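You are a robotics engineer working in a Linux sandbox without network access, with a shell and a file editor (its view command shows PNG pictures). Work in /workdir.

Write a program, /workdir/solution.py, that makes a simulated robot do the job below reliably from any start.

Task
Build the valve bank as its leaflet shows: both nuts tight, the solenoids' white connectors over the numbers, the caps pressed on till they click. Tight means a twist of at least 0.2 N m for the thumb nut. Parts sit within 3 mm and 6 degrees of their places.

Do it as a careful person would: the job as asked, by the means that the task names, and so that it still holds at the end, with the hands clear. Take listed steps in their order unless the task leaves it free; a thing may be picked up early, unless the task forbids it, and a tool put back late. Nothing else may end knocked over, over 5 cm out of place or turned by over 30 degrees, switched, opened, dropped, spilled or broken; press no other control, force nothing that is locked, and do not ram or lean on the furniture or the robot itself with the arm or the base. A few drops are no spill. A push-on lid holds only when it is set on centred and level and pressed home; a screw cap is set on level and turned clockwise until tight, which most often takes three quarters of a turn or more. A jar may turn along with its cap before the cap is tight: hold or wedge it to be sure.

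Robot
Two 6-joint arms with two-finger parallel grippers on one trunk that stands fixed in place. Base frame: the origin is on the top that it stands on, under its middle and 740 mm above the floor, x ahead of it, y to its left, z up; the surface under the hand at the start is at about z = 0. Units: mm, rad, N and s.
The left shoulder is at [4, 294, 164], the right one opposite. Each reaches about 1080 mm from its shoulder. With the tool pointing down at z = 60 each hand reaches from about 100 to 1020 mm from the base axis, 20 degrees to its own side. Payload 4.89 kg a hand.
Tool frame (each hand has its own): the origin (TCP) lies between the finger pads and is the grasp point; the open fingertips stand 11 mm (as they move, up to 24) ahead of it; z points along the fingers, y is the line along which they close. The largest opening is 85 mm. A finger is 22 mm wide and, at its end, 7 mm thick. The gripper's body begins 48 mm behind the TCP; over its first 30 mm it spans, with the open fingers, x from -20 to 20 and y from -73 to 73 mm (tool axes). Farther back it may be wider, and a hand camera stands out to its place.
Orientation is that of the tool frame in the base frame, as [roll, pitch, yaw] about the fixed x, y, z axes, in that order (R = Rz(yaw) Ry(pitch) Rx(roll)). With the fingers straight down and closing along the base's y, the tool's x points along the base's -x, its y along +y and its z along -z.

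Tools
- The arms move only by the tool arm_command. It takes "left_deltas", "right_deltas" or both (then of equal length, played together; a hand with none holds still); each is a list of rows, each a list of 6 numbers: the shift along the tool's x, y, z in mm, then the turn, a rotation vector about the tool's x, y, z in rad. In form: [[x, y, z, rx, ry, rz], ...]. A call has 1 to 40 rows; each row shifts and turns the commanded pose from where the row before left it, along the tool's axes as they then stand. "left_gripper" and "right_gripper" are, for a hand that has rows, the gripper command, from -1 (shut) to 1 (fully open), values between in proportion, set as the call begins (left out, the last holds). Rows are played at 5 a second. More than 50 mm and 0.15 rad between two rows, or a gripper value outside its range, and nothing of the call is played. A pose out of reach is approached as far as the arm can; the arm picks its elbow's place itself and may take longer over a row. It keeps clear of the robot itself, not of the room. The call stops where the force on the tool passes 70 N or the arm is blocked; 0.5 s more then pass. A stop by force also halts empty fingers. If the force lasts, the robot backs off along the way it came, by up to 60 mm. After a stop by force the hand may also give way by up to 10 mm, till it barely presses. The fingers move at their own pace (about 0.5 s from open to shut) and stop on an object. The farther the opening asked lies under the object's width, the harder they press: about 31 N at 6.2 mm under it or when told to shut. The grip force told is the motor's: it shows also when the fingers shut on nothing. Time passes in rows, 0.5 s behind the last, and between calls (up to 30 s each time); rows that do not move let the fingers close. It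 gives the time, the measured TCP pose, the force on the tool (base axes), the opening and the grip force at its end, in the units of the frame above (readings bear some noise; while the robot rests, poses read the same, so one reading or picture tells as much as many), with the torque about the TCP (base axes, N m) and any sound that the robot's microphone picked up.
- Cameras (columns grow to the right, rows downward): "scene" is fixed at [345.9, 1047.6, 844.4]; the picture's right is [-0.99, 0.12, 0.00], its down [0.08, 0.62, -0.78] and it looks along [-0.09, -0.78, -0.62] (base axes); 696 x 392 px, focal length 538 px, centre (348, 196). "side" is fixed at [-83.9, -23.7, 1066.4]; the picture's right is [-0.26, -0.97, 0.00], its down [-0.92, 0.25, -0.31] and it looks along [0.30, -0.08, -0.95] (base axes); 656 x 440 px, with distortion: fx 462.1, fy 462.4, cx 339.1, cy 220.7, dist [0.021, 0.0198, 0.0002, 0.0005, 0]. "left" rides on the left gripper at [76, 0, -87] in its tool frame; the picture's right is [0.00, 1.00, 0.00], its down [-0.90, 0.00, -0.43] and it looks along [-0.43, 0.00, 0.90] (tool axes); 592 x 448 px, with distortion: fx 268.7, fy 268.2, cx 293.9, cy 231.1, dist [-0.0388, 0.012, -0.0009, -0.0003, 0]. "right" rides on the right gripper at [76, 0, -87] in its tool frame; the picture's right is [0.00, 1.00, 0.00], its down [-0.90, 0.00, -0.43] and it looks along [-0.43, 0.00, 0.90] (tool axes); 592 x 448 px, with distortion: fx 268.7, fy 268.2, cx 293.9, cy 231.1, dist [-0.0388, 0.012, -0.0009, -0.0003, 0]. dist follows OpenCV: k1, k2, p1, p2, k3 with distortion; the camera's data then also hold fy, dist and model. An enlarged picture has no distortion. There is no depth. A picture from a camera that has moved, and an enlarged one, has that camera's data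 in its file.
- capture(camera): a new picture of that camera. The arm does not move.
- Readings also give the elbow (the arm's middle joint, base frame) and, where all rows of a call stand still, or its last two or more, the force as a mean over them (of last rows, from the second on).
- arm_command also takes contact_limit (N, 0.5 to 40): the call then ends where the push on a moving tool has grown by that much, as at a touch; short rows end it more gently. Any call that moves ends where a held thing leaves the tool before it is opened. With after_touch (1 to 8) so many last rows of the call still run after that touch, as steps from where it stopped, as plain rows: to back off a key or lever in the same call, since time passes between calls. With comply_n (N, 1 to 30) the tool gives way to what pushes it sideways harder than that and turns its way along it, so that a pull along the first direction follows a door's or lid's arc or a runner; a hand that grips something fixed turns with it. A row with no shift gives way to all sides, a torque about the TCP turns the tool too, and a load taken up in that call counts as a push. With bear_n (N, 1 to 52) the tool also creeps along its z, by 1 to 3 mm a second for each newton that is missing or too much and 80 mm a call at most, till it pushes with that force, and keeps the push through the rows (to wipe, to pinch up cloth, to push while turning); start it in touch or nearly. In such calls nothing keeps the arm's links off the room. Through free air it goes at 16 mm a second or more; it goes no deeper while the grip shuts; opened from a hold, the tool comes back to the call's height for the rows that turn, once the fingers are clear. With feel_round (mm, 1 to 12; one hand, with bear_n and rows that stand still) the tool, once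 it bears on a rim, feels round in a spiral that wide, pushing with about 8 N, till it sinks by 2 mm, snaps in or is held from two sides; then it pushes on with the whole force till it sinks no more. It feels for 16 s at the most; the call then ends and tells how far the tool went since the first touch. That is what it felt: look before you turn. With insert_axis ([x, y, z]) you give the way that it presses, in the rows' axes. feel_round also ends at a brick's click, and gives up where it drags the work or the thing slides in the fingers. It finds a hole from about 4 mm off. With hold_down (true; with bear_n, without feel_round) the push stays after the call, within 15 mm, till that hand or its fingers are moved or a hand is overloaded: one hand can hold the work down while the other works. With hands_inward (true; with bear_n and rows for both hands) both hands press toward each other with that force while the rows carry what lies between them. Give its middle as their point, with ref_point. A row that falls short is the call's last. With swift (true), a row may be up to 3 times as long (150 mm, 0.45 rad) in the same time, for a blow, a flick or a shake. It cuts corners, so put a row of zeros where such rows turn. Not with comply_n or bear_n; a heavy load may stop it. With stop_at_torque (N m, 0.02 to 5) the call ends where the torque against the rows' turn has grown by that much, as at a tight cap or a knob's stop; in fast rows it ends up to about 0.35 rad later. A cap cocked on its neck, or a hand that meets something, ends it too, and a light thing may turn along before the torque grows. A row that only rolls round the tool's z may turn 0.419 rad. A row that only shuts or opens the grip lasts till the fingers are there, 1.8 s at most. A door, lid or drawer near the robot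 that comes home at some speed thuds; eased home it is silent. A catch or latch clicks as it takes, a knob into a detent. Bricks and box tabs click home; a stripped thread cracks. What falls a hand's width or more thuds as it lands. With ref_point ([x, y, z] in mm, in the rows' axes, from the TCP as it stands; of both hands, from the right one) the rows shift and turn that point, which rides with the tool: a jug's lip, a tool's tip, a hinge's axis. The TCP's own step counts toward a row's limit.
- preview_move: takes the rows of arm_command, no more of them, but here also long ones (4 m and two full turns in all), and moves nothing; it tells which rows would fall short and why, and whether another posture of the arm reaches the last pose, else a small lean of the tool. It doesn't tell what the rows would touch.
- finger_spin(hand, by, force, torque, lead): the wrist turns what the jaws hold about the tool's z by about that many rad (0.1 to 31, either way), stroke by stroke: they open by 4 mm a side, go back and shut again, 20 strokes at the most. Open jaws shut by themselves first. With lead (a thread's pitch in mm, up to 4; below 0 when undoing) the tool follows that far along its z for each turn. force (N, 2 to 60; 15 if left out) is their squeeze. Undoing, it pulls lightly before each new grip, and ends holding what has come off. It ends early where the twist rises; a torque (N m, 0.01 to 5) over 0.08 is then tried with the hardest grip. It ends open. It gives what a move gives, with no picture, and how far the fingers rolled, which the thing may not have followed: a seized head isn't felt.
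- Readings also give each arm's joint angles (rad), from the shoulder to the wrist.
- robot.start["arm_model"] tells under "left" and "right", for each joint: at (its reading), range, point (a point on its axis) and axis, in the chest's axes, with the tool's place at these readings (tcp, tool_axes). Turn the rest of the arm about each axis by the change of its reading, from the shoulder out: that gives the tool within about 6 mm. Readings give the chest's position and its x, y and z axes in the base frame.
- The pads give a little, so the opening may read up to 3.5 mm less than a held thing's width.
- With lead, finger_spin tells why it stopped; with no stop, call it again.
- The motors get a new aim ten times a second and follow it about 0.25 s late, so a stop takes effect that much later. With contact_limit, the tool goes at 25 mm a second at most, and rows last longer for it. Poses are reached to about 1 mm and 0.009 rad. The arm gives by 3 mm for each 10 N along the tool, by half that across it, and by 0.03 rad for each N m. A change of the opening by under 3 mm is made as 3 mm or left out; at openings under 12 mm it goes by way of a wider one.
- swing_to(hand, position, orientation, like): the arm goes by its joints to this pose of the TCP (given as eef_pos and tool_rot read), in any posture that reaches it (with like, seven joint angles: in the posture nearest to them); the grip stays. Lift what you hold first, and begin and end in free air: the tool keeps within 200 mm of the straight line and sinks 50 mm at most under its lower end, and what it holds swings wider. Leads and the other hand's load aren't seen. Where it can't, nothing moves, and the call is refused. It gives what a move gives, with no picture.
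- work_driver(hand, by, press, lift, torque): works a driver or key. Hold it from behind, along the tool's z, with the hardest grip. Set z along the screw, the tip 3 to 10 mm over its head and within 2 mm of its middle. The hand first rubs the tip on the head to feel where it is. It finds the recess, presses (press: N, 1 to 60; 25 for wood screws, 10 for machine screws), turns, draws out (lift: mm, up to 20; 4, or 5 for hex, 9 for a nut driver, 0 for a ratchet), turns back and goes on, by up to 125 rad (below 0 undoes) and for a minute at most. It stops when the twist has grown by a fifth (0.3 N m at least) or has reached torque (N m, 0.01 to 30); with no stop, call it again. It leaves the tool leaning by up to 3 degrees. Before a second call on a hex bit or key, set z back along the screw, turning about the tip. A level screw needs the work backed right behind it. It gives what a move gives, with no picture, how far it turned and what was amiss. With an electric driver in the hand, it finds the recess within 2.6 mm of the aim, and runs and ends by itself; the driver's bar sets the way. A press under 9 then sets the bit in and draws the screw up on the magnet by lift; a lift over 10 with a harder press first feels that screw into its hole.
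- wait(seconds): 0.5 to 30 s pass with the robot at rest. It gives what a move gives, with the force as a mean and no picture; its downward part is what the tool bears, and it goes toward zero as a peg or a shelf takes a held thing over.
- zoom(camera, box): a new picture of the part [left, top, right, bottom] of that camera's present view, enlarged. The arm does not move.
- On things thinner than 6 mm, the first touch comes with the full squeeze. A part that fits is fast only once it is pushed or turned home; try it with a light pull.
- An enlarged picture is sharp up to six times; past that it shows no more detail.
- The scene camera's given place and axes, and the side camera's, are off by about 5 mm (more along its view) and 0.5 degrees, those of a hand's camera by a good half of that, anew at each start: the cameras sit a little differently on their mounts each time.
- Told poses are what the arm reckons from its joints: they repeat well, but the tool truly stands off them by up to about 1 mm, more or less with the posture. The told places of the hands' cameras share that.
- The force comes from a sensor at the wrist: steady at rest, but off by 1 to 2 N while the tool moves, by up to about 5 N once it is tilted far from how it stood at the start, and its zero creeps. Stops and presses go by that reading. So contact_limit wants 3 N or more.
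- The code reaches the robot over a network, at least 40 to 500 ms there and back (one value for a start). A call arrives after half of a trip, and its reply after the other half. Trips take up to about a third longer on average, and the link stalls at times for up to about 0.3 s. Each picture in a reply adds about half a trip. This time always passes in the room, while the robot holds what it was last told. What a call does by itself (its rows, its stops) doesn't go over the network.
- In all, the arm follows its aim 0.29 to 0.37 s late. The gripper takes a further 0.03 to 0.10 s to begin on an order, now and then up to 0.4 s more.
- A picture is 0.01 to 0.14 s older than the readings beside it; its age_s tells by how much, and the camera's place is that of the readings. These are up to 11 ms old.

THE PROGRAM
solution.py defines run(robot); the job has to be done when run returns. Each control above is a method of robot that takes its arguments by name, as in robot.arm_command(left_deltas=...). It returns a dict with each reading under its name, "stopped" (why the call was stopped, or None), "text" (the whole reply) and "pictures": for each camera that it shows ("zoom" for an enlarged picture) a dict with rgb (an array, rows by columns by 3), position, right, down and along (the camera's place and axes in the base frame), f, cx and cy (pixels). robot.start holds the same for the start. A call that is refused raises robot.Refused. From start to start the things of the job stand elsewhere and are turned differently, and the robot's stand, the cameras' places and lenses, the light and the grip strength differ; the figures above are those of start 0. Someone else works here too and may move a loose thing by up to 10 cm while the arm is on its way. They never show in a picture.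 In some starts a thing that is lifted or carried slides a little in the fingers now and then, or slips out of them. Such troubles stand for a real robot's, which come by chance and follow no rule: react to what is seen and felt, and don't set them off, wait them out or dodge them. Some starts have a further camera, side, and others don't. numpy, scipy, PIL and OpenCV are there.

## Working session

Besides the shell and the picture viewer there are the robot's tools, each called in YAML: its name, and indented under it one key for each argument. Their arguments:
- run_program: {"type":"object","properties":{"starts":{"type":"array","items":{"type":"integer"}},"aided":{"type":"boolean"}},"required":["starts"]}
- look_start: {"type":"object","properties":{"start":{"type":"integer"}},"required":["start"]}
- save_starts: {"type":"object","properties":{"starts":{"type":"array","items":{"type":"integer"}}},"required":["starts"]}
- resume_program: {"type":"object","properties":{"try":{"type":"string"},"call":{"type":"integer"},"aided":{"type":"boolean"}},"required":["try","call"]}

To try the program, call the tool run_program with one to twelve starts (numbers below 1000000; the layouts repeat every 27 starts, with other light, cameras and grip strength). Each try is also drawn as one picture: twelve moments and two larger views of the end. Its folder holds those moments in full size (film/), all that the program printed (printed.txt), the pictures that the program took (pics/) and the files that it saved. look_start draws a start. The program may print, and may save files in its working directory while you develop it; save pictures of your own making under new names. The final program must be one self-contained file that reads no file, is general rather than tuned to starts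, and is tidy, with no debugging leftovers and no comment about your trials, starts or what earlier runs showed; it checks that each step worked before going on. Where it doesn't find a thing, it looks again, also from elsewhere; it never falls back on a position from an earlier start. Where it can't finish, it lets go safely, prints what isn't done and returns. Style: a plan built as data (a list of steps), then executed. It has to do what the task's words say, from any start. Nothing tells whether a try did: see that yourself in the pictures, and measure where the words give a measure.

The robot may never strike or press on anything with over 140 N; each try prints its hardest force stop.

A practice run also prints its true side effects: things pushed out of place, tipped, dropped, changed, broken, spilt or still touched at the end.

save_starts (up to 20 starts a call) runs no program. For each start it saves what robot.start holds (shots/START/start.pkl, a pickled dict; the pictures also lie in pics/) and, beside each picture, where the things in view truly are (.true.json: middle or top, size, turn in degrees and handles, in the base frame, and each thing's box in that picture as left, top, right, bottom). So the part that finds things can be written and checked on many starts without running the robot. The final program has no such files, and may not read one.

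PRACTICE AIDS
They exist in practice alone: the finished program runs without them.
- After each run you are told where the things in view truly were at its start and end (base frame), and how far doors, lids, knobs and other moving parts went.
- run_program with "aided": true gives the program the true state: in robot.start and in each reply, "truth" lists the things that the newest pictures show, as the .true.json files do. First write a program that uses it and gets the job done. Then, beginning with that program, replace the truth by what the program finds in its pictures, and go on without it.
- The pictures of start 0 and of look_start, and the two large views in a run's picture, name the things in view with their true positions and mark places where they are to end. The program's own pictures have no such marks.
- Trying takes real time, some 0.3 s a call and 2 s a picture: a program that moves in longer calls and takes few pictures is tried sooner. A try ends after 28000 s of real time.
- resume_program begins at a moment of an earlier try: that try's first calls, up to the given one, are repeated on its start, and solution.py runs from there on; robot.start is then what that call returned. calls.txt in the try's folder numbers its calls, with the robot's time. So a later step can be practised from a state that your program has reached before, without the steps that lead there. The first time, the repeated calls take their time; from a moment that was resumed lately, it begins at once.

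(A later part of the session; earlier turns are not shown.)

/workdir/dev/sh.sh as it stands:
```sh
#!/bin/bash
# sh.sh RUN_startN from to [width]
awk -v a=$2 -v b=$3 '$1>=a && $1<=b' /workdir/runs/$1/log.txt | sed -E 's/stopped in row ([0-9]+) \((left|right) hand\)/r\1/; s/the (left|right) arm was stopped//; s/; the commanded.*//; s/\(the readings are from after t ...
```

```bash
cd /workdir; cat src/e_room.py src/i_bench.py
```

```text
# ---------------------------------------------------------------- clearance and routes

MAST_POLE = (np.array([[0.0, 0.0, 106.0]]), np.array([[-165.0, 0.0, 850.0]]), 20)
MAST_FOOT = Shape([Rod(55, 0, 40, 'grey'), Rod(45, 40, 90, 'grey'), box(185, 50, 90, 106, 'grey', x=-17.5)])
PLINTHS = [(arm_foot(side) + [30 * UP], arm_foot(side) + [40 * UP], 76) for side in SIDES.values()]
PARKED = np.array([1.5, 0.0, 0.38, 0.38, PI / 2, 0.0])
# The distances (mm) that the robot's controller keeps between its own links.
OWN_MARGINS, OTHER_POST_MARGIN, OTHER_ARM_MARGIN, PLINTH_MARGIN = (42, 30, 43), 21, 40, 34
POLE_MARGINS = {'upper arm': 40, 'forearm': 30, 'wrist': 13, 'hand': 10, 'fingers': 10, 'load': 0}
ELBOW_BULGE = 24.0
JOINT_MARGINS = np.array([0.02, 0.02, 0.18, 0.02, 0.02, 0.02])


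def capsule_gap(points, capsule):
    start, end, radius = capsule
    start, span = start[:, None], (end - start)[:, None]
    share = np.clip(((points - start) * span).sum(-1) / (span * span).sum(-1), 0, 1)
    return norm(points - start - share[..., None] * span) - radius


def capsule_balls(capsules):
    centres, radii = [], []
    for start, end, radius in capsules:
        share = np.linspace(0, 1, int(norm(end[0] - start[0]) / 30) + 2)
        centres.append(start[:, None] + share[None, :, None] * (end - start)[:, None])
        radii.append(np.full(len(share), radius))
    return np.hstack(centres), np.concatenate(radii)


def riding_balls(poses, balls):
    return balls[:, :3] @ poses[:, :3, :3].transpose(0, 2, 1) + poses[:, None, :3, 3], balls[:, 3]


def arm_capsules(side, joints):
    """An arm at rest as capsules, the last one round its whole hand."""
    poses, links = forward(side, joints)
    tool, along = poses[:, :3, 3], poses[:, :3, 2]
    return links + [(tool - 100 * along, tool - 60 * along, 100)]


def rod_between(start, end, radius):
    """A capsule as a shape with its pose."""
    length = norm(end - start)
    cuts = np.linspace(-0.6 * radius, length + 0.6 * radius, int(length / 80) + 2)
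    pose = shift(*start)
    pose[:3, :3] = Rotation.align_vectors([end - start], [UP])[0].as_matrix()
    return Shape([Rod(radius, a, b, 'grey') for a, b in zip(cuts, cuts[1:])]), pose


def arm_screens(side, joints):
    """What of an arm may stand between a camera and the bench."""
    return [rod_between(start[0], end[0], radius + 10) for start, end, radius in forward(side, joints)[1]]


def shape_gap(centres, shape, pose):
    """The distance of points from a shape; infinite for those that are far from it."""
    gap = np.full(centres.shape[:-1], np.inf)
    near = norm(centres - apply(pose, shape.middle)) < shape.radius + 120
    if near.any():
        gap[near] = shape.gap(apply(inverse(pose), centres[near]))
    return gap


@dataclass
class Room:
    """What one arm has to keep clear of, with its fingers at `opening` and holding `load`."""
    side: int
    other: np.ndarray
    things: list
    bounds: np.ndarray
    opening: float
    load: np.ndarray = None
    floor: float = 0.0
    finger_margin: float = 1.5
    body_margin: float = 7.0
    slack: float = 0.0

    def gaps(self, joints):
        """The room (mm) left beyond each margin: a row for each pair that might meet."""
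        joints = np.asarray(joints)
        poses, links = forward(self.side, joints)
        groups = {'upper arm': capsule_balls(links[1:3]), 'forearm': capsule_balls(links[3:5]),
                  'wrist': capsule_balls(links[5:]), 'hand': riding_balls(poses, HAND_BALLS),
                  'fingers': riding_balls(poses, finger_balls(self.opening))}
        if self.load is not None:
            groups['load'] = riding_balls(poses, np.c_[self.load, np.zeros(len(self.load))])
        post, *others = arm_capsules(-self.side, self.other)
        gaps = list(50 * np.minimum(joints - JOINT_LOW - JOINT_MARGINS, JOINT_HIGH - joints - 0.02).T)
        for name, (centres, radii) in groups.items():
            guards = [(post, OTHER_POST_MARGIN), (MAST_POLE, POLE_MARGINS[name])]
            guards += [(capsule, OTHER_ARM_MARGIN) for capsule in others]
            if 'arm' not in name:
                guards += [*zip(links, OWN_MARGINS), *((plinth, PLINTH_MARGIN) for plinth in PLINTHS)]
            fine = name in ('fingers', 'load')
            margin = self.finger_margin if fine else self.body_margin + ELBOW_BULGE * (name == 'forearm')
            each = [capsule_gap(centres, capsule) - (self.body_margin if name == 'load' else kept)
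                    for capsule, kept in guards]
            each += [shape_gap(centres, *thing) - margin
                     for thing in self.things + [(MAST_FOOT, np.eye(4))]]
            for axis in (0, 1):
                each += [centres[..., axis] - self.bounds[0, axis] - margin,
                         self.bounds[1, axis] - centres[..., axis] - margin]
            each.append(centres[..., 2] - (self.floor if fine else margin))
            gaps.append((np.array(each) - radii).min(-1))
        return np.vstack(gaps)

    def crowding(self, poses):
        """For each tool pose how near it comes to things; infinite if too near or out of reach."""
        solved = [solve_joints(self.side, pose) for pose in poses]
        reached = np.array([joints is not None for joints in solved], bool)
        costs = np.full(len(solved), np.inf)
        if reached.any():
            gaps = self.gaps([joints for joints in solved if joints is not None])
            costs[reached] = np.where(gaps < -self.slack, np.inf, np.exp(-np.abs(gaps) / 8)).sum(0)
        return costs

    def routes(self, start, goal):
        """Yields clear routes, each a list of joint angles, the plainest first.

        A gap that is too small at an end of the route may stay as small on the way.
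        """
        least = np.minimum(self.gaps([start, goal]).min(1, keepdims=True) - 2, 0)

        def is_clear(a, b):
            path = np.linspace(a, b, int(np.abs(b - a).max() / 0.03) + 2)
            return all((self.gaps(part) >= least).all() for part in (path[::6], path))

        def raised(joints, height):
            return solve_joints(self.side, shift(z=height) @ forward(self.side, joints)[0][0])

        def detours():
            yield []
            for height in (30, 80, 160, 280):
                yield [raised((start + goal) / 2, height)]
                yield [raised(start, height), raised(goal, height)]
            chance = np.random.default_rng(0)
            for attempt in range(400):
                vias = np.linspace(start, goal, 3 + attempt % 2)[1:-1]
                stray = chance.normal(size=vias.shape) * [0.4, 0.4, 0.5, 0, 0, 0.6]
                stray[:, 3] = stray[:, 1] + stray[:, 2]
                yield list(np.clip(vias + stray * min(0.4 + attempt / 60, 1.5), JOINT_LOW, JOINT_HIGH))

        for vias in detours():
            route = [start, *vias, goal]
            if all(via is not None for via in vias) and all(map(is_clear, route, route[1:])):
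                yield route


# ---------------------------------------------------------------- the bench

START_HEIGHT, SURVEY_HEIGHT, CRUISE_HEIGHT = 340.0, 430.0, 100.0
REAR, LEFT_END, MOST_SLANT = -330.0, 700.0, 0.85
MAST = [(MAST_FOOT, np.eye(4)), rod_between(MAST_POLE[0][0], MAST_POLE[1][0], 25)]


def posts(radius):
    """The ground within a radius of the arms' feet."""
    return [(Shape([Rod(radius, 0, 100, 'any')]), shift(*arm_foot(side))) for side in SIDES.values()]


class Bench:
    """What is known of the bench. Of the two arms `arm` works, while `idle` stands parked."""

    def __init__(self, arm, idle):
        self.arm, self.idle = arm, idle
        self.top = np.array([[-45.0, -520.0], [400.0, LEFT_END]])
        self.bounds = np.array([[REAR, -515.0], [700.0, LEFT_END]])
        self.manifold = self.leaflet = self.hold = self.open_seat = None
        self.floor = START_HEIGHT - 40
        self.furniture, self.loose, self.fitted, self.failures = [], [], [], []
        self.leeway = 0.0

    def things(self, but=None):
        """All that stands on the bench, as shapes with their poses."""
        fixed = [] if self.manifold is None else [(MANIFOLD, self.manifold), (FITTINGS, self.manifold)]
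        return (self.furniture + [thing for thing in fixed if thing[0] is not but]
                + [part.thing for part in self.fitted + self.loose if part is not but])

    def screens(self, but=None):
        return MAST + arm_screens(self.idle.side, self.idle.joints) + self.things(but)

    def room(self, arm, opening, but=None, slack=0.0, **options):
        other = self.idle.joints if arm is self.arm else PARKED
        return Room(arm.side, other, self.things(but), self.bounds, opening, slack=self.leeway + slack, **options)

    def travel(self, goal, opening=None):
        """Takes the working hand to a pose, high over the loose things."""
        load = self.hold and apply(self.hold.held, self.hold.kind.shape.skin)
        width = max(self.arm.opening, opening or 0)
        room = self.room(self.arm, width, load=load, floor=self.floor, finger_margin=10, body_margin=15)
        self.arm.travel(goal, room, opening)

    @contextmanager
    def trying(self, tool):
        """Remembers a pose of the hand if work there goes wrong, so that others are preferred."""
        try:
            yield
        except Trouble:
            self.failures.append((self.arm, tool))
            raise

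    def swap(self):
        """Parks the working arm, so that the other one can work."""
        self.travel(forward(self.arm.side, PARKED)[0][0])
        self.arm, self.idle = self.idle, self.arm

    def look(self, points=None, but=None):
        view = self.arm.look(points)
        view.screens += self.screens(but)
        return view

    def reaches(self, pose):
        """Takes the open hand to a pose, if it can get there."""
        try:
            if np.isfinite(self.room(self.arm, FULL_OPENING).crowding([pose])[0]):
                self.travel(pose, FULL_OPENING)
                return True
        except NoRoute:
            pass
        return False

    def views_from(self, poses, but=None):
        """Yields a picture from each of the poses that the hand can get to."""
        return (self.look(but=but) for pose in poses if self.reaches(pose))

    def raise_hands(self):
        for arm in (self.arm, self.idle):
            if arm.pose[2, 3] < START_HEIGHT:
                arm.glide(shift(z=START_HEIGHT - arm.pose[2, 3]) @ arm.aim)
        self.arm, self.idle = self.idle, self.arm
        self.swap()

    def find_fixtures(self):
        """Finds the manifold, the leaflet, the cartons and the wall."""
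        poses = [hand_pose((x, y, SURVEY_HEIGHT), yaw) for x, yaw in ((215, 0), (290, -0.4), (150, 0.3))
                 for y in (230, -20, -270)]
        charts = []
        for view in self.views_from(poses):
            charts.append(Chart(view, self.top))
            if len(charts) >= 3:
                found = find_manifold(charts), find_leaflet(charts), find_cartons(charts)
                if all(each is not None for each in found):
                    break
        else:
            raise Trouble('the manifold, the leaflet or the cartons are nowhere to be seen')
        self.manifold, self.leaflet, front = found
        cartons = Shape([box(CARTON_DEPTH, 2400, 0, CARTON_HEIGHT, 'any', x=CARTON_DEPTH / 2)])
        self.furniture = [(LEAFLET_STAND, self.leaflet), (cartons, shift(x=front - 3))]
        self.top[1, 0], self.bounds[1, 0], self.floor = front, front + CARTON_DEPTH, CRUISE_HEIGHT
        views = [chart.view for chart in charts]
        close = self.calibrate(views)
        for view in views + close:
            view.pose = view.told @ self.arm.mount
            view.screens = [thing for thing in view.screens if thing[0] is not FITTINGS]
        self.manifold = right_way_round([Chart(view, self.top) for view in close], self.manifold)
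        wall = find_wall([Chart(view, self.top) for view in views], (200, front - 20))
        if wall is not None:
            self.top[0, 1] = self.bounds[0, 1] = wall

    def calibrate(self, earlier=()):
        """Finds how the camera sits on the hand from views of the manifold; returns the new ones."""
        x, y = self.manifold[:2, 3]
        poses = [hand_pose((x + 20, y, z), yaw * self.arm.side)
                 for yaw, z in ((0, 330), (-1.9, 215), (-0.6, 185), (0.7, 215))]
        views = list(self.views_from(poses, but=MANIFOLD))

        def manifold(values):
            return self.manifold @ twist([values[0], values[1], 0, 0, 0, values[2]])

        fit = fit_edges([*earlier, *views], MANIFOLD,
                        lambda values, view: inverse(view.told @ twist(values[3:])) @ manifold(values),
                        [10, 10, 0.1, 3, 3, 3, 0.01, 0.01, 0.01], [8, 6, 4, 3, 2, 1.5, 1, 0.7, 0.7])
        if len(views) < 3 or fit.support < 0.6:
            raise Trouble(f'the {self.arm.name} camera does not show the manifold well')
        self.manifold, self.arm.mount = manifold(fit.values), twist(fit.values[3:])
        return views

    def read_leaflet(self):
        """The solenoids in the order of the stations, as the leaflet's view from above has them."""
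        panel = apply(self.leaflet @ ABOVE_PANEL, [[x, y, 0] for x in (-190, 190) for y in (-90, 90)])
        x, y, _ = panel.mean(0)
        poses = [hand_pose((x - back, y + aside, z), -aside / 300, 0.15)
                 for back, z in ((150, 300), (110, 380)) for aside in (60, 160, -60)]
        for view in self.views_from(poses):
            white = Chart(view, self.top).white
            view.screens = self.arm.own_screens(self.arm.pose, FULL_OPENING)
            sheet, _ = refine([view], LEAFLET, self.leaflet, (8, 8, 0, 0, 0, 0.03), (10, 6, 4, 2))
            order = solenoid_order(self.arm.look(panel), sheet, white)
            if order:
                return order
        raise Trouble('the leaflet cannot be read')

    def levels_under(self, chart, cell, kind):
        """The heights of the surfaces on which a thing that shows in a cell may stand."""
        def foot(level):
            return chart.point(cell, level + 12) - 12 * UP

        levels = {0.0, REST_HEIGHT} if kind is BAR else {0.0}
        for shape, pose in self.things() if kind.pinches else []:
            for solid in shape.solids:
                if isinstance(solid, Box) and solid.colour in ('black', 'steel', 'tan', 'blue'):
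                    level = pose[2, 3] + solid.high[2]
                    if stands(pose) and solid_gap(solid, apply(inverse(pose), foot(level))) < 6:
                        levels.add(level)
        seat = self.open_seat.pose[:3, 3]
        if kind is self.open_seat.kind and norm(foot(seat[2]) - seat) < 25:
            levels.add(seat[2])
        return sorted(levels)

    def examine(self, chart, cell, colour, expected=()):
        """Enlarges what shows at a cell of a chart; the part that it is, or None."""
        kinds = [kind for kind in KINDS if kind.colour in kindred(colour)]
        reach = max(kind.shape.radius for kind in kinds) + 25
        point = chart.point(cell, 12)
        close = Chart(self.look(ring(reach, 12, *point[:2], 8)[0]), self.top, chart.white)
        cells = close.blobs(kindred(colour), 5, 80)
        if not cells:
            return None
        cell = min(cells, key=lambda cell: norm(cell - close.cells(point)))
        return identify(close, cell, [(kind, level) for kind in kinds
                                      for level in self.levels_under(close, cell, kind)], expected)

    def observe(self):
        """Brings the list of loose things up to date with what the camera sees; returns the chart."""
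        known, self.loose = self.loose, []
        chart = Chart(self.look(), self.top)
        self.loose = [part for part in known
                      if chart.view.slant(part.middle) > MOST_SLANT or chart.shows(*part.thing) > -0.5]
        chart.erase([part.thing for part in self.loose])
        for colours in dict.fromkeys(kindred(kind.colour) for kind in KINDS):
            for cell in chart.blobs(colours, 6, 120)[:10]:
                point = chart.point(cell, 12)
                is_on_bench = ((self.top[0] - 60 < point[:2]) & (point[:2] < self.top[1])).all()
                if (is_on_bench and chart.view.slant(point) < MOST_SLANT and chart.has(colours, cell)
                        and any(self.lacks(kind) for kind in KINDS if kind.colour in colours)):
                    part = self.examine(chart, cell, colours[0])
                    if part:
                        chart.erase([each.thing for each in self.note(part)])
        return chart

    def sight(self, part):
        """Looks afresh at a listed part from near by; returns what is there now, or None."""
        chart = self.observe()
        if part not in self.loose:
            return None
        self.loose.remove(part)
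        found = self.examine(chart, chart.cells(part.middle), part.kind.colour, [part])
        if found is None:
            pose, fit = part.refit(self.look(part.frame), 2)
            found = Part(part.kind, pose, part.merit) if fit.support > 0.7 and fit.count > 30 else None
        if found and found.kind.mouth:
            found.pose = self.which_way_up(found, part.pose)
        return found and self.note(found)[0]

    def which_way_up(self, part, expected):
        """The pose of a part that has a mouth, by a close look at the end that faces the camera."""
        toward = self.arm.view_from(self.arm.pose).eye - part.middle
        over = part.kind.turned_over(part.pose, toward)
        if abs(over[:3, 2] @ toward) < 0.72 * norm(toward):
            return over if over[:3, 2] @ expected[:3, 2] > 0.9 else part.pose
        gaping, plain = sorted((part.pose, over), key=lambda pose: pose[:3, 2] @ toward)
        view = self.look(apply(gaping, ring(12, 0, 0, 0, 8)[0]))
        gaping, _ = Part(part.kind, gaping).refit(view, 2)
        debug('mouth', part, (gaping, plain), toward, view)
        return gaping if circle_contrast(view, gaping, part.kind.mouth) > 0.45 else plain

    def seen_on_seat(self, part):
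        """How a part stands on its seat, looked for from several sides; None if it doesn't show."""
        sides = [hand_pose((*part.middle[:2], 200), yaw * self.arm.side) for yaw in (0, -1.4, -0.7)]
        turned = [Part(part.kind, part.pose @ turn(z=2 * PI * k / ROUND)) for k in range(ROUND // part.kind.spins)]
        for _ in itertools.chain([self.arm.pose], filter(self.reaches, sides)):
            view = self.look(part.frame)
            fits = [each.refit(view, 0.7, 3) for each in turned]
            pose, fit = max(fits, key=lambda each: each[1].count * (each[1].support - 0.5))
            debug('confirm', part, pose, fit, view)
            if fit.support > 0.6 and fit.count > 20:
                return Part(part.kind, pose)
        return None

    def note(self, part):
        """Lists a part, in place of what was taken to be there; returns what it has listed."""
        parts = [part]
        if part.kind is BAR and abs(part.pose[2, 3] - REST_HEIGHT) < 1:
            parts.append(Part(BAR_REST, shift(z=-REST_HEIGHT) @ part.pose))
        for new in parts:
            self.loose = [old for old in self.loose if old.kind.colour not in kindred(new.kind.colour)
                          or norm(old.middle[:2] - new.middle[:2]) > 15] + [new]
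        return parts

    def lacks(self, kind):
        return sum(part.kind is kind for part in self.loose + self.fitted) < kind.count

    def spots(self, spacing):
        """A grid of points just over the bench."""
        xs, ys = (np.arange(low + 15, high, spacing) for low, high in self.top.T)
        return np.array([[x, y, 10] for x in xs for y in ys if abs(y - self.manifold[1, 3]) < 600])

    def search(self):
        """Looks the bench over, with one hand and then the other, till all the parts are listed."""
        spots = self.spots(30)
        unseen = 1 / (1 + (norm(spots[:, :2] - self.arm.pose[:2, 3]) / 250) ** 2)
        for is_second in (False, True):
            if is_second:
                self.swap()
            lookouts = self.lookouts(spots)
            for _ in range(min(7, len(lookouts))):
                pose, seen = lookouts.pop(np.argmax([unseen @ seen for _, seen in lookouts]))
                unseen[seen] *= 0.02
                if self.reaches(pose):
                    self.observe()
                if not any(map(self.lacks, PARTS)):
                    return

    def lookouts(self, spots):
        """Poses high over the bench, each with the spots that show well from it."""
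        poses = [hand_pose((x, self.manifold[1, 3] + y, SURVEY_HEIGHT), yaw) for x in (130, 230, 330)
                 for y in range(-420, 421, 140) for yaw in (0, PI / 2, PI, -PI / 2)]
        costs = self.room(self.arm, FULL_OPENING, body_margin=25).crowding(poses)
        lookouts = []
        screens = [thing for thing in self.screens() if thing[0] is not MANIFOLD and thing[0].radius > 60]
        for pose in itertools.compress(poses, costs < 0.3):
            view = self.arm.view_from(pose)
            view.screens += screens
            shown = view.inside(view.project(spots), 25) & ~view.screened(spots)
            lookouts.append((pose, shown & (view.slant(spots) < 0.69)))
        return lookouts

    def free_spots(self, near):
        """A few places, not far from a point, where a part can stand with room all round."""
        spots = self.spots(25)
        gaps = [shape_gap(spots, *thing) for thing in self.things() + posts(190) + MAST]
        gaps += [spots[:, 0] - 60, 500 - np.abs(spots[:, 1] - self.manifold[1, 3])]
        gaps = np.min(gaps, axis=0)
        merits = np.where(gaps > 35, np.minimum(gaps, 80) - 0.03 * norm(spots - near), -np.inf)
        chosen = []
        while len(chosen) < 6 and np.isfinite(merits.max()):
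            chosen.append(spots[merits.argmax()] * [1, 1, 0])
            merits[norm(spots - chosen[-1]) < 110] = -np.inf
        return chosen
```

```bash
cd /workdir; dev/sh.sh 042_start3 1700 2000 170 | head -40; echo; dev/sh.sh 042_start13 250 1400 170 | head -90
```

```text
 1714 id 105 red [368. -56.] -> ('red solenoid', ([370.5, -56. , 16. ]), 0, 90, 1.26)
 1718 [558] mouth106 red solenoid facing 0.93 contrast 0.07 true [-0.5 0. -0. ] 90.0 0
 1725 [560] near107 left red solenoid w 30 lean 0.00 [364.8 -55.8 0. ] fit [0.3 0.1] s 1.00 dz -0.0 true [-0.8 -0.1 -0. ] 90.0 0
 1736 [565] gripped108 w 29.9 g 38.3 fit [ 0.2 -0.2] s 0.99 off [-0.4 -0.2 -0.6] slide [-0.6 0.8] -0.2 s 0.92 true [-1. 0.1 -0. ] 90.0 0
 1763 [570] gauge109 w 29.9 still 0.69 of 68 med 0.08 slide [-0.4 -0. ] 0.7 s 0.76 true [ 1. -0.6 0.4] -89.0 0
 1766 [571] manifold110 [ 253.84 -102.77 0. ] [-0.16 0.23 0. ] s 0.85 352
 1786 [577] r11: TOUCH 
 1798 [579] left -0.1 tcp [254.4 -51.3 91.4] F [-2.2, 1.8, 6.7] Tz 0.02 w 29.9 g 38.0 q5 -2.22
 1809 [582] confirm111 [ 0.92 -0.48 -0.08] yaw 0.3 s 0.99 153 true [ 1.3 -0.2 0.3] -90.0 0
 1809 [582] === DONE red solenoid onto station 1 t 916.0
 1819 id 112 black [ 153. -172.] -> ('black solenoid', ([ 150.9, -174. , 16. ]), 0, -39, 1.35)
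 1823 [588] mouth113 black solenoid facing 0.94 contrast 0.13 true [ 0.1 -0. -0. ] -39.0 0
 1830 [590] near114 left black solenoid w 30 lean 0.00 [ 154. -169.7 0. ] fit [-0.7 -0.4] s 0.94 dz -0.0 true [ 0.8 0.4 -0. ] -39.0 0
 1842 [596] gripped115 w 29.9 g 37.8 fit [-0.2 -0. ] s 0.68 off [-0.2 -0.1 -0.4] slide [-0.5 0.9] 1.0 s 0.83 true [0.3 0.1 0. ] -39.0 0
 1862 === TOSSED black solenoid from [ 221. -125. 156.] [([63, -162, 15], 98, 90)]
 1872 id 116 black [ 61. -169.] -> ('black solenoid', ([ 65. , -161.2, 15. ]), 90, -21, 1.41)
 1898 id 117 black [ 64. -169.] -> ('black solenoid', ([ 63.9, -162.3, 15. ]), 90, 136, 1.36)
 1908 [619] near118 right black solenoid w 46 lean 0.70 relay [ 75.4 -174.2 15. ] fit [-0.9 -0.1] s 0.90 dz -0.0 true [-0.1 0.4 -0. ] 98.0 90
 1919 [625] gripped119 w 46.1 g 37.7 fit [ 0.1 -0.5] s 0.95 off [0.4 0.4 0.4] slide [-0.1 -0.8] -2.4 s 0.99 true [0.9 1.1 0. ] 64.0 90
 1928 !!! [626] black solenoid onto station 2: the right arm finds no clear route
 1932 !!! [626] black solenoid onto station 2: the right arm finds no clear route
 1936 !!! [626] black solenoid onto station 2: the right arm finds no clear route
 1940 !!! [626] black solenoid onto station 2: the right arm finds no clear route
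 1943 !!! [626] black solenoid onto station 2: the right arm finds no clear route
 1947 !!! [626] black solenoid onto station 2: the right arm finds no clear route

 253 [83] r8: TOUCH 
 259 [85] left -0.3 tcp [253.1 47.2 76. ] F [-0.5, -0.6, 5.7] Tz 0.03 w 11.5 g 43.9 q5 -0.13
 266 [88] confirm018 [ 0.84 0.54 -0.53] yaw 0.0 s 0.87 181 true [0.7 1.5 1.1] 139.0 0
 266 [88] === DONE cartridge into bore 1 t 123.6
 275 id 19 brass [427. 278.] -> ('cartridge', ([425.6, 277.8, 37.9]), 0, 0, 1.64)
 283 [95] near020 right cartridge w 12 lean 0.00 [425.7 277.9 0. ] fit [0.1 0.1] s 0.77 dz -0.0 true [0.3 0.1 1.1] 78.0 0
 292 [100] gripped021 w 11.5 g 43.8 fit [ 0.1 -0.1] s 0.85 off [ 0. -0.1 0.5] slide [ 0.4 -0.5] -0.5 s 0.84 true [0.2 0.3 1.1] 78.0 0
 311 [105] gauge022 w 11.5 still 0.88 of 83 med 0.06 slide [0.1 0. ] -0.3 s 0.82 true [0.4 1.1 0.8] 138.0 0
 313 [106] manifold023 [253.59 -4.35 0. ] [ 0.49 0.11 -0. ] s 0.77 344
 319 [108] r8: TOUCH 
 325 [110] left -0.6 tcp [254. -3.5 95. ] F [-0.2, -0.7, 3.7] Tz 0.02 w 11.5 g 43.3 q5 -0.20
 331 [113] confirm024 [ 0.7 1.22 -0.83] yaw 0.0 s 0.87 181 true [0.4 1.4 1.1] 138.0 0
 331 [113] === DONE cartridge into bore 2 t 159.8
 353 id 25 brass [415. 421.] -> ('cartridge', ([414.1, 421.3, 37.9]), 0, 0, 1.63)
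 360 [123] near026 left cartridge w 12 lean 0.00 [414. 421.5 0. ] fit [-0.1 0.2] s 0.79 dz -0.0 true [-1. 0.5 1.1] -24.0 0
 370 [129] gripped027 w 11.5 g 43.7 fit [0.1 0.2] s 0.84 off [-0.2 0.2 -0. ] slide [-0.1 0.1] -0.0 s 0.84 true [-1.1 0.4 1.1] -24.0 0
 391 [134] gauge028 w 11.5 still 0.86 of 79 med 0.07 slide [-0.4 0.6] 0.2 s 0.77 true [-0.9 0.3 0.5] -85.0 0
 393 [135] manifold029 [254.51 -4.35 0. ] [ 0.92 -0. 0. ] s 0.60 164
 401 [137] r8: TOUCH 
 406 [139] left -0.3 tcp [254.4 -56.2 83.8] F [-0.7, 0.5, 3.8] Tz 0.01 w 11.5 g 42.9 q5 -0.39
 411 [142] confirm030 [-0.1 0.39 -0.4 ] yaw -0.0 s 0.73 181 true [-0.5 1.4 1.1] -85.0 0
 411 [142] === DONE cartridge into bore 3 t 207.5
 436 id 31 blue [192. 224.] -> ('clamp bar', ([189.3, 219.9, 18. ]), 0, 61, 1.33)
 444 [154] near032 right clamp bar w 36 lean 0.00 [188.9 219.4 14. ] fit [-0.4 -0.5] s 0.93 dz 0.0 true [ 0.1 1.6 -0. ] -119.0 0
 456 [159] gripped033 w 36.0 g 43.8 fit [-0. -0.1] s 0.90 off [ 0.3 -0. 1.4] slide [ 0.2 -0.4] -0.2 s 0.95 true [ 0.3 1.6 -0. ] -119.0 0
 472 === TOSSED clamp bar from [253. 33. 144.] [([253, 34, 103], -95, 0)]
 488 id 34 blue [241. 51.] -> ('clamp bar', ([250. , 37.8, 81.3]), 16, 83, 0.92)
 510 id 35 blue [250. 94.] -> ('clamp bar', ([255.1, 55.3, 49. ]), 0, -95, 0.87)
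 510 [175] replan [255.09 55.29 49. ] [250.01 37.78 81.29] tcp [260.4 1.3 210.6] F [0.7, 0.2, 0.9] Tz 0.01 w 46.5 g 0.2 q5 -0.76
 531 id 36 blue [253. 24.] -> ('clamp bar', ([255.7, 39.4, 79.3]), 16, -94, 0.91)
 531 [180] replan [255.66 39.41 79.27] [255.09 55.29 49. ] tcp [257.4 81.7 179.1] F [0.0, -0.3, 0.7] Tz 0.01 w 46.5 g 0.0 q5 2.61
 549 id 37 blue [263. 33.] -> None
 554 [186] replan None [255.66 39.41 79.27] tcp [238.8 8.5 208.2] F [-0.1, -0.3, 0.3] Tz -0.02 w 46.5 g 0.1 q5 2.51
 573 id 38 blue [242. 51.] -> ('clamp bar', ([250.4, 37.7, 81.1]), 16, 83, 0.91)
 590 id 39 blue [250. 95.] -> ('clamp bar', ([255. , 56.1, 49. ]), 0, -95, 0.85)
 590 [195] replan [255.01 56.13 49. ] [250.39 37.69 81.05] tcp [260.5 1.7 210.7] F [0.5, -0.7, 0.7] Tz 0.01 w 46.5 g 0.0 q5 -0.76
 612 id 40 blue [252. 25.] -> ('clamp bar', ([255.3, 39.4, 79.1]), 15, -94, 0.9)
 612 [200] replan [255.29 39.42 79.13] [255.01 56.13 49. ] tcp [257.7 83.4 178.9] F [0.8, -0.5, 0.4] Tz 0.02 w 46.5 g 0.0 q5 2.61
 612 !!! [200] clamp bar over the stems: no clamp bar is found where it was seen
 631 id 41 blue [262. 33.] -> ('clamp bar', ([267.1, 11.7, 18. ]), 0, 85, 0.93)
 631 [205] replan [267.07 11.68 18. ] [255.29 39.42 79.13] tcp [238.6 7.9 208.1] F [-0.1, -0.1, 0.4] Tz 0.0 w 46.5 g 0.2 q5 2.50
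 667 !!! [205] clamp bar over the stems: neither hand can get at a clamp bar
 716 id 42 blue [241. 51.] -> ('clamp bar', ([250.2, 37.4, 80.7]), 16, 83, 0.9)
 722 id 43 brass [ 302. -457.] -> ('thumb nut', ([ 301.5, -457. , 9. ]), 0, 0, 1.42)
 727 id 44 brass [ 88. -244.] -> ('thumb nut', ([ 88.3, -243.8, 9. ]), 0, 0, 1.39)
 732 id 45 brass [ 431. -283.] -> ('cap', ([ 431.5, -285.4, 7.5]), 0, 0, 1.15)
 738 id 46 brass [ 164. -226.] -> ('cap', ([ 162.4, -227.7, 7.5]), 0, 0, 1.22)
 744 id 47 brass [338. 35.] -> ('cap', ([338.4, 34.7, 7.5]), 0, 0, 1.25)
 750 id 48 red [ 272. -387.] -> ('red solenoid', ([ 265.6, -379.7, 16. ]), 0, -110, 1.38)
 754 id 49 black [ 308. -316.] -> ('black solenoid', ([ 310.1, -301.7, 16. ]), 0, 160, 1.36)
 760 id 50 green [ 318. -199.] -> ('green solenoid', ([ 312.8, -189.3, 16. ]), 0, -121, 1.11)
 788 id 51 blue [244. 24.] -> ('clamp bar', ([250.6, 23.7, 49. ]), 0, 85, 0.74)
 788 [222] replan [250.65 23.71 49. ] [250.16 37.36 80.7 ] tcp [263.2 24.4 212.8] F [0.8, 0.0, 0.2] Tz 0.05 w 46.5 g 0.0 q5 2.46
 804 id 52 blue [253. 12.] -> ('clamp bar', ([257.8, 22.8, 49. ]), 0, -95, 0.76)
 816 [229] near053 right clamp bar w 36 lean 0.00 [256.2 21.7 45. ] fit [-1.7 -1. ] s 0.13 dz 0.0 true [-74.2 21.3 -37. ] -95.0 176
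 816 !!! [229] clamp bar over the stems: the clamp bar is no longer where it was seen
 841 id 54 blue [181. 47.] -> ('clamp bar', ([183.2, 43.8, 18. ]), 0, -93, 1.13)
 859 id 55 blue [183. 51.] -> ('clamp bar', ([182.2, 41.9, 12. ]), 4, 85, 1.34)
 872 [241] near056 right clamp bar w 36 lean 0.07 [182.2 41.5 8. ] fit [-0. -0.7] s 0.92 dz 0.0 true [-0.2 1.8 -0. ] -95.0 176
 879 [243] r9: TOUCH 
 883 !!! [245] clamp bar over the stems: the fingers missed the clamp bar
 905 id 57 blue [181. 47.] -> ('clamp bar', ([181.1, 44.9, 11. ]), 0, 86, 1.18)
 925 id 58 blue [183. 49.] -> ('clamp bar', ([182.1, 41.5, 12.6]), 6, -95, 1.42)
 939 [258] near059 right clamp bar w 36 lean 0.10 [182.4 41.4 8.6] fit [-0.1 -0.4] s 0.85 dz -0.0 true [-0.1 1.9 -0.6] -95.0 176
 946 [260] r9: TOUCH 
 950 !!! [262] clamp bar over the stems: the fingers missed the clamp bar
 970 id 60 blue [191. 44.] -> ('clamp bar', ([189.6, 43.1, 4. ]), 0, -96, 1.19)
 996 !!! [268] clamp bar over the stems: neither hand can get at a clamp bar
 1036 id 61 blue [192. 43.] -> ('clamp bar', ([190. , 42.3, 4. ]), 0, -96, 1.2)
 1043 id 62 brass [ 300. -457.] -> ('thumb nut', ([ 299.6, -457. , 9. ]), 0, 0, 1.42)
 1048 id 63 brass [ 87. -243.] -> ('thumb nut', ([ 87. , -243.3, 9. ]), 0, 0, 1.39)
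 1054 id 64 brass [ 429. -284.] -> ('cap', ([ 430.2, -285.9, 7.5]), 0, 0, 1.16)
 1058 id 65 brass [ 162. -226.] -> ('cap', ([ 161.3, -227.5, 7.5]), 0, 0, 1.24)
 1062 id 66 brass [338. 34.] -> ('cap', ([338.2, 34.4, 7.5]), 0, 0, 1.26)
 1066 id 67 red [ 270. -386.] -> ('red solenoid', ([ 264.1, -379.5, 16. ]), 0, -110, 1.38)
 1070 id 68 black [ 305. -314.] -> ('black solenoid', ([ 308.6, -301.9, 16. ]), 0, 160, 1.46)
 1079 id 69 green [ 318. -199.] -> ('green solenoid', ([ 311.8, -189.5, 16. ]), 0, -121, 1.12)
 1107 !!! [280] clamp bar over the stems: neither hand can get at a clamp bar
 1136 id 70 blue [192. 43.] -> ('clamp bar', ([190. , 42.4, 4. ]), 0, -96, 1.21)
 1142 id 71 brass [ 300. -457.] -> ('thumb nut', ([ 299.6, -457. , 9. ]), 0, 0, 1.4)
 1148 id 72 brass [ 87. -243.] -> ('thumb nut', ([ 87. , -243.4, 9. ]), 0, 0, 1.38)
 1154 id 73 brass [ 429. -284.] -> ('cap', ([ 430.1, -285.9, 7.5]), 0, 0, 1.16)
 1159 id 74 brass [ 162. -226.] -> ('cap', ([ 161.3, -227.4, 7.5]), 0, 0, 1.23)
 1163 id 75 brass [338. 34.] -> ('cap', ([338.2, 34.4, 7.5]), 0, 0, 1.24)
 1167 id 76 red [ 270. -386.] -> ('red solenoid', ([ 264.1, -379.6, 16. ]), 0, -110, 1.36)
 1172 id 77 black [ 305. -315.] -> ('black solenoid', ([ 308.6, -301.9, 16. ]), 0, 160, 1.46)
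 1178 id 78 green [ 318. -199.] -> ('green solenoid', ([ 311.8, -189.5, 16. ]), 0, -121, 1.13)
 1196 !!! [292] clamp bar over the stems: neither hand can get at a clamp bar
 1196 === STUCK
```

```bash
cd /workdir; cat src/f_arm.py
```

```text
# ---------------------------------------------------------------- one arm

ROW_SHIFT, ROW_TURN, ROWS_A_SECOND, ROWS_A_CALL = 49.0, 0.148, 5, 40
GIVE = 0.3  # mm that the arm yields along the tool for each N
CAMERA_IN_TOOL = shift(76, 0, -87) @ turn(y=-0.4445) @ turn(z=PI / 2)


def rows_through(poses):
    return np.array([untwist(inverse(a) @ b) for a, b in zip(poses, poses[1:])])


def hand_shape(opening):
    """Boxes round the gripper, in the tool's frame: what it hides from its camera."""
    tip, half = tip_ahead(opening), opening / 2
    solids = [box(46, 150, -110, -54, 'grey')]
    for side in (-1, 1):
        solids += [box(24, 11, tip - 40, tip + 1, 'grey', y=side * (half + 4.5)),
                   box(24, 18, tip - 46, tip - 16, 'grey', y=side * (half + 9)),
                   box(40, 60, -50, tip - 36, 'grey', y=side * (half + 28))]
    return Shape(solids, spacing=100)


class Arm:
    """One arm with its gripper and camera. `aim` follows the commanded pose."""

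    def __init__(self, robot, name):
        self.robot, self.name, self.side = robot, name, SIDES[name]
        self.readings = robot.start
        self.aim = self.pose
        self.mount = np.eye(4)
        self.heard = []
        self.camera = self.look()

    def reading(self, key):
        return self.readings[f'{self.name}_{key}']

    @property
    def pose(self):
        pose = shift(*self.reading('eef_pos'))
        pose[:3, :3] = Rotation.from_euler('xyz', self.reading('tool_rot')).as_matrix()
        return pose

    @property
    def joints(self):
        return np.delete(self.reading('joint angles'), 2)

    @property
    def opening(self):
        return self.reading('width')

    @property
    def push(self):
        """The force with which something below bears against the tool."""
        return self.reading('wrist_force')[2]

    @property
    def torque(self):
        """The torque with which something resists a clockwise turn of the upright tool."""
        return self.reading('ft_torque')[2]

    def play(self, rows, opening=None, **options):
        """Plays rows; returns why they were stopped, or None."""
        options[f'{self.name}_deltas'] = np.asarray(rows, float).tolist()
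        if opening is not None:
            options[f'{self.name}_gripper'] = float(np.clip(2 * opening / FULL_OPENING - 1, -1, 1))
        self.readings = self.robot.arm_command(**options)
        self.heard.append(str(self.readings.get('heard')))
        for row in rows:
            self.aim = self.aim @ twist(row)
        off = untwist(inverse(self.aim) @ self.pose)
        if self.readings['stopped'] or norm(off[:3]) > 2.5 or norm(off[3:]) > 0.025:
            self.aim = self.pose
        return self.readings['stopped']

    def follow(self, rows, goal, opening=None, **options):
        """Plays rows that lead to a goal, and checks that the tool arrives.

        Returns whether it touched something before that, as a `contact_limit` allows it to.
        """
        for first in range(0, len(rows), ROWS_A_CALL):
            stopped = self.play(rows[first:first + ROWS_A_CALL], opening, **options)
            if stopped and 'as much as was asked' in stopped:
                return True
            if stopped:
                raise Trouble(f'the {self.name} arm was stopped: {stopped}')
        off = untwist(inverse(goal) @ self.pose)
        if norm(off[:3]) > 7 or norm(off[3:]) > 0.05:
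            raise Trouble(f'the {self.name} arm fell {norm(off[:3]):.0f} mm short')
        return False

    def rows_to(self, goal, speed):
        step = untwist(inverse(self.aim) @ goal)
        longest = min(speed / ROWS_A_SECOND, ROW_SHIFT)
        count = int(max(norm(step[:3]) / longest, norm(step[3:]) / ROW_TURN)) + 1
        return rows_through([self.aim @ twist(step * k / count) for k in range(count + 1)])

    def glide(self, goal, speed=200, opening=None):
        """Goes straight to a pose through free air."""
        self.follow(self.rows_to(goal, speed), goal, opening)

    def probe(self, goal, force, speed=25):
        """Goes straight toward a pose, gently; returns whether it met something."""
        return self.follow(self.rows_to(goal, speed), goal, contact_limit=force)

    def settle(self, goal, within=0.35, turn_within=0.012, tries=4):
        """Takes out what is left between the measured pose and the goal, across and in turn."""
        for _ in range(tries):
            off = untwist(inverse(self.pose) @ goal)
            if norm(off[:2]) < within and abs(off[5]) < turn_within:
                return
            self.glide(self.aim @ twist(0.6 * off))

    def bear(self, force, **options):
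        """Pushes along the fingers with a force and eases off; returns the pose that it got to."""
        stopped = self.play(np.zeros((5, 6)), bear_n=force, **options)
        pose, give = self.pose, GIVE * max(self.push, 0)
        if stopped and 'feel_round' not in options:
            raise Trouble(f'the {self.name} arm was stopped: {stopped}')
        if give > 1.5:
            self.play([[0, 0, 1 - give, 0, 0, 0]])
        self.aim = self.pose
        return pose @ shift(z=give / 10)

    def withdraw(self, distance, speed=100):
        """Draws back along the fingers, out of touch."""
        stopped = self.play(self.rows_to(self.aim @ shift(z=-distance), speed))
        self.aim = self.pose
        if stopped:
            raise Trouble(f'the {self.name} arm was stopped: {stopped}')

    def grip(self, opening):
        self.play([np.zeros(6)], opening)

    def accepts(self, poses):
        """Whether the robot's own check lets the tool pass through these poses."""
        chosen = np.unique(np.linspace(0, len(poses) - 1, ROWS_A_CALL).round().astype(int))
        rows = rows_through([self.aim] + [poses[index] for index in chosen])
        try:
            reply = self.robot.preview_move(**{f'{self.name}_deltas': rows.tolist()})
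        except self.robot.Refused:
            return True
        return 'fall short' not in reply['text']

    def poses_between(self, start, goal):
        """Tool poses a row apart, on the way on which all joints turn evenly."""
        for count in itertools.count(1):
            poses = forward(self.side, np.linspace(start, goal, count + 1))[0]
            rows = rows_through(poses)
            if norm(rows[:, :3]).max() < ROW_SHIFT - 5 and norm(rows[:, 3:]).max() < ROW_TURN - 0.015:
                return list(poses[1:])

    def travel(self, goal, room, opening=None):
        """Goes to a pose by a route that is clear in the room."""
        joints = solve_joints(self.side, goal)
        if joints is None:
            raise NoRoute(f'a pose is out of the {self.name} arm\'s reach')
        for route in itertools.islice(room.routes(self.joints, joints), 4):
            legs = [self.poses_between(a, b) for a, b in zip(route, route[1:])]
            if self.accepts(sum(legs, [])):
                for poses in legs:
                    rows = np.vstack([self.rows_to(poses[0], np.inf), *rows_through(poses)])
                    self.follow(rows, poses[-1], opening)
                return
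        raise NoRoute(f'the {self.name} arm finds no clear route')

    def own_screens(self, pose, opening):
        joints = solve_joints(self.side, pose)
        return [(hand_shape(opening), pose)] + ([] if joints is None else arm_screens(self.side, joints)[:5])

    def view_from(self, pose):
        """The camera as it would stand with the open hand at a pose."""
        view = copy.copy(self.camera)
        view.pose = pose @ CAMERA_IN_TOOL @ self.mount
        view.screens = self.own_screens(pose, FULL_OPENING)
        return view

    def look(self, points=None):
        """A picture of the hand's camera; enlarged round the points, if any are given."""
        if points is None:
            picture = self.robot.capture(camera=self.name)['pictures'][self.name]
        else:
            pixels, size = self.view_from(self.pose).project(points), self.camera.size
            low, high = pixels.min(0), pixels.max(0)
            half = size / 2 * np.clip(((high - low) / size).max(), 1 / 6, 1)
            middle = np.clip((low + high) / 2, half, size - half)
            part = np.r_[middle - half, middle + half].round().astype(int).tolist()
            picture = self.robot.zoom(camera=self.name, box=part)['pictures']['zoom']
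        view = View(picture, self.pose @ CAMERA_IN_TOOL, self.mount)
        view.screens = self.own_screens(self.pose, self.opening)
        return view
```

```bash
cd /workdir; sed -n '620,640p' runs/042_start3/calls.txt | cut -c1-250; wc -l runs/042_start3/calls.txt; tail -5 runs/042_start3/calls.txt | cut -c1-250; ls runs/042_start3 | grep -v pkl; cat dev/hooks.py | head -90
```

```text
620 967.8 s arm_command
621 968.8 s arm_command
622 969.8 s arm_command
623 972.4 s arm_command
624 974.2 s arm_command
625 974.4 s zoom
626 976.9 s arm_command
627 999.2 s preview_move
628 1000.2 s arm_command
629 1000.3 s preview_move
630 1006.7 s arm_command
631 1008.6 s arm_command
632 1009.7 s arm_command
633 1011.9 s arm_command
634 1013.0 s preview_move
635 1016.1 s arm_command
636 1019.3 s arm_command
637 1019.5 s preview_move
638 1019.6 s capture
639 1020.0 s zoom
640 1022.7 s zoom
661 runs/042_start3/calls.txt
657 1088.6 s preview_move
658 1091.1 s preview_move
659 1093.6 s preview_move
660 1096.0 s preview_move
661 1098.6 s preview_move
calls.txt
film
film.png
log.txt
pics
printed.txt
solution.py

# ======== DEV HOOKS (never in the final program)
import pickle, time
np.set_printoptions(suppress=True, precision=2, linewidth=200)
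LOG = open('log.txt', 'a', buffering=1)
TRUTH, COUNT, T0 = {}, itertools.count(), time.time()
def log(*a): print(f'{time.time()-T0:5.0f}', *a, file=LOG)
class Spy:
    def __init__(s, robot):
        s.r, s.start, s.Refused, s.n, s.pics = robot, robot.start, robot.Refused, 0, 0
    def __getattr__(s, name):
        def call(**k):
            out = getattr(s.r, name)(**k); s.n += 1; TRUTH['n'] = s.n
            if 'truth' in out and name in ('capture', 'zoom'):
                t = out['truth']; TRUTH['last'] = t['things'] if isinstance(t, dict) else t
            if out.get('stopped') or out.get('heard'): log(f'  [{s.n}]', (out.get('stopped') or '').replace('the force on the tool changed by as much as was asked', 'TOUCH').split('; the commanded')[0][:150], out.get('heard') or '')
            for key in out:
                if 'leant' in key: log(f'  [{s.n}] !!! LEANT', key, out[key])
            return out
        return call
def dump_view(v):
    return dict(png=cv2.imencode('.png', v.rgb)[1], told=v.told, pose=v.pose, focal=v.focal, centre=v.centre, lens=v.lens,
                screens=[([(type(x).__name__, tuple(x)) for x in sh.solids], p) for sh, p in v.screens])
_identify = identify
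def identify(chart, cell, options, expected=()):
    part = _identify(chart, cell, options, expected); k = next(COUNT)
    pickle.dump(dict(view=dump_view(chart.view), white=chart.white, top=TRUTH['bench'].top, tool=TRUTH['bench'].arm.pose, cell=cell, options=[(x.name, l) for x, l in options], truth=TRUTH.get('last')), open(f'id{k:03d}.pkl', 'wb'))
    log('id', k, options[0][0].colour, chart.point(cell, 12)[:2].round(), '->', part and (part.kind.name, part.middle.round(1), round(float(np.degrees(np.arccos(part.pose[2, 2].clip(-1, 1))))), round(float(np.degrees(heading(part.pose)))), round(float(part.merit), 2)))
    return part
_init = Bench.__init__
def init(self, *a): TRUTH['bench'] = self; _init(self, *a)
_cal = Bench.calibrate
def cal(self, *a):
    r = _cal(self, *a); log('cal', self.arm.name, self.manifold[:2, 3], untwist(self.arm.mount) * [1, 1, 1, 1e3, 1e3, 1e3]); return r
Bench.calibrate = cal
Bench.__init__ = init

def true_near(point, word):
    T = [t for t in TRUTH.get('last') or [] if word.split()[-1] in t['name'] and (word.split()[-1] != 'solenoid' or t['name'] == word)]
    if not T: return None
    t = min(T, key=lambda t: norm(np.array(t['centre']) - point))
    return f"true {(np.array(t['centre']) - point).round(1)} {t['yaw']} {t['tilt']}"
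def state(a):
    return f"tcp {a.pose[:3,3]} F {a.reading('wrist_force')} Tz {a.reading('ft_torque')[2]} w {a.opening} g {a.reading('grip_force')} q5 {a.joints[5]:.2f}"
def keep(tag, view, **more):
    k = next(COUNT); b = TRUTH['bench']
    pickle.dump(dict(view=dump_view(view), tool=b.arm.pose, opening=b.arm.opening, truth=TRUTH.get('last'), held=b.hold and b.hold.held, **more), open(f'{tag}{k:03d}.pkl', 'wb'))
    return f'{tag}{k:03d}'
def slide(view, hold):
    arm = hold.arm; pads = shift(z=tip_ahead(hold.grip.width) - 6)
    f = fit_edges([view], hold.kind.shape, lambda v, w: inverse(w.pose) @ arm.pose @ pads @ twist([v[0], 0, v[1], 0, v[2], 0]) @ inverse(pads) @ hold.held, (3, 3, .15), (2, 1.5, 1, .7, .7))
    return f"slide {f.values[:2].round(1)} {np.degrees(f.values[2]):.1f} s {f.support:.2f}"
def debug(tag, *a):
    b = TRUTH['bench']; arm = b.arm; n = f"[{TRUTH['n']}]"
    if time.time() - T0 > TRUTH.get('cap', 4200): raise SystemExit('dev time cap')
    if tag == 'near':
        move, place, fit, view = a; k = move.part.kind; dz = fit.values[2]
        log(n, keep(tag, view, kind=k.name, place=place), arm.name, k.name, 'w', move.grip.width, 'lean %.2f' % lean_of(place @ move.grip.pose), 'relay' if move.goal is not None else '', place[:3, 3].round(1), 'fit', fit.values[[0, 1]].round(1), 's %.2f dz %.1f' % (fit.support, dz), true_near(apply(place, k.shape.middle), k.name))
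    elif tag == 'gripped':
        hold, fit, view = a; k = hold.kind
        log(n, keep(tag, view, kind=k.name, place=hold.part.pose, marks=hold.marks), 'w', arm.opening, 'g', arm.reading('grip_force'), 'fit', fit.values[[0, 1]].round(1), 's %.2f' % fit.support, 'off', untwist(hold.held @ hold.move.grip.pose)[:3].round(1), slide(view, hold), true_near(hold.part.middle, k.name))
    elif tag == 'gauge':
        k = b.hold.kind
        log(n, keep(tag, a[0], kind=k.name), 'w', arm.opening, 'still %.2f of %d med %.2f' % (a[1].mean(), len(a[1]), np.median(np.abs(a[2]))), slide(a[0], b.hold), true_near(b.hold.part.middle, k.name))
    elif tag == 'manifold':
        log(n, keep(tag, a[2], place=a[0]), a[0][:3, 3], a[1].values[[0, 1, 5]], 's %.2f' % a[1].support, a[1].count)
    elif tag == 'mouth':
        part, poses, toward, view = a; k = part.kind
        log(n, keep(tag, view, kind=k.name, place=poses[0]), k.name, 'facing %.2f' % (poses[1][:3, 2] @ toward / norm(toward)), 'contrast %.2f' % circle_contrast(view, poses[0], k.mouth), true_near(part.middle, k.name))
    elif tag == 'left':
        log(n, '   left %.1f' % a[0], state(arm))
    elif tag == 'confirm':
        part, pose, fit, view = a
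        log(n, keep(tag, view, kind=part.kind.name, place=part.pose), fit.values[:3], 'yaw %.1f s %.2f' % (np.degrees(wrap(heading(pose) - heading(part.pose))), fit.support), fit.count, true_near(part.middle, part.kind.name))
    elif tag == 'done':
        log(n, '=== DONE', a[0].title, 't', arm.readings['t'])
    else:
        log(n, '  ', tag, *[str(x)[:40] for x in a], state(arm))
_print = print
def print(*a, **k):
    if k: return _print(*a, **k)
    log('!!!', f"[{TRUTH.get('n')}]", *a)
    import sys, traceback
    if sys.exc_info()[1] and not isinstance(sys.exc_info()[1], Trouble): log(traceback.format_exc()); _print('BUG', *a)
    if 'built' in str(a[0]) or 'Not done' in str(a[0]): _print(*a)
_run = run
def run(robot):
    try: _run(Spy(robot))
    except SystemExit: _print('dev time cap')
```

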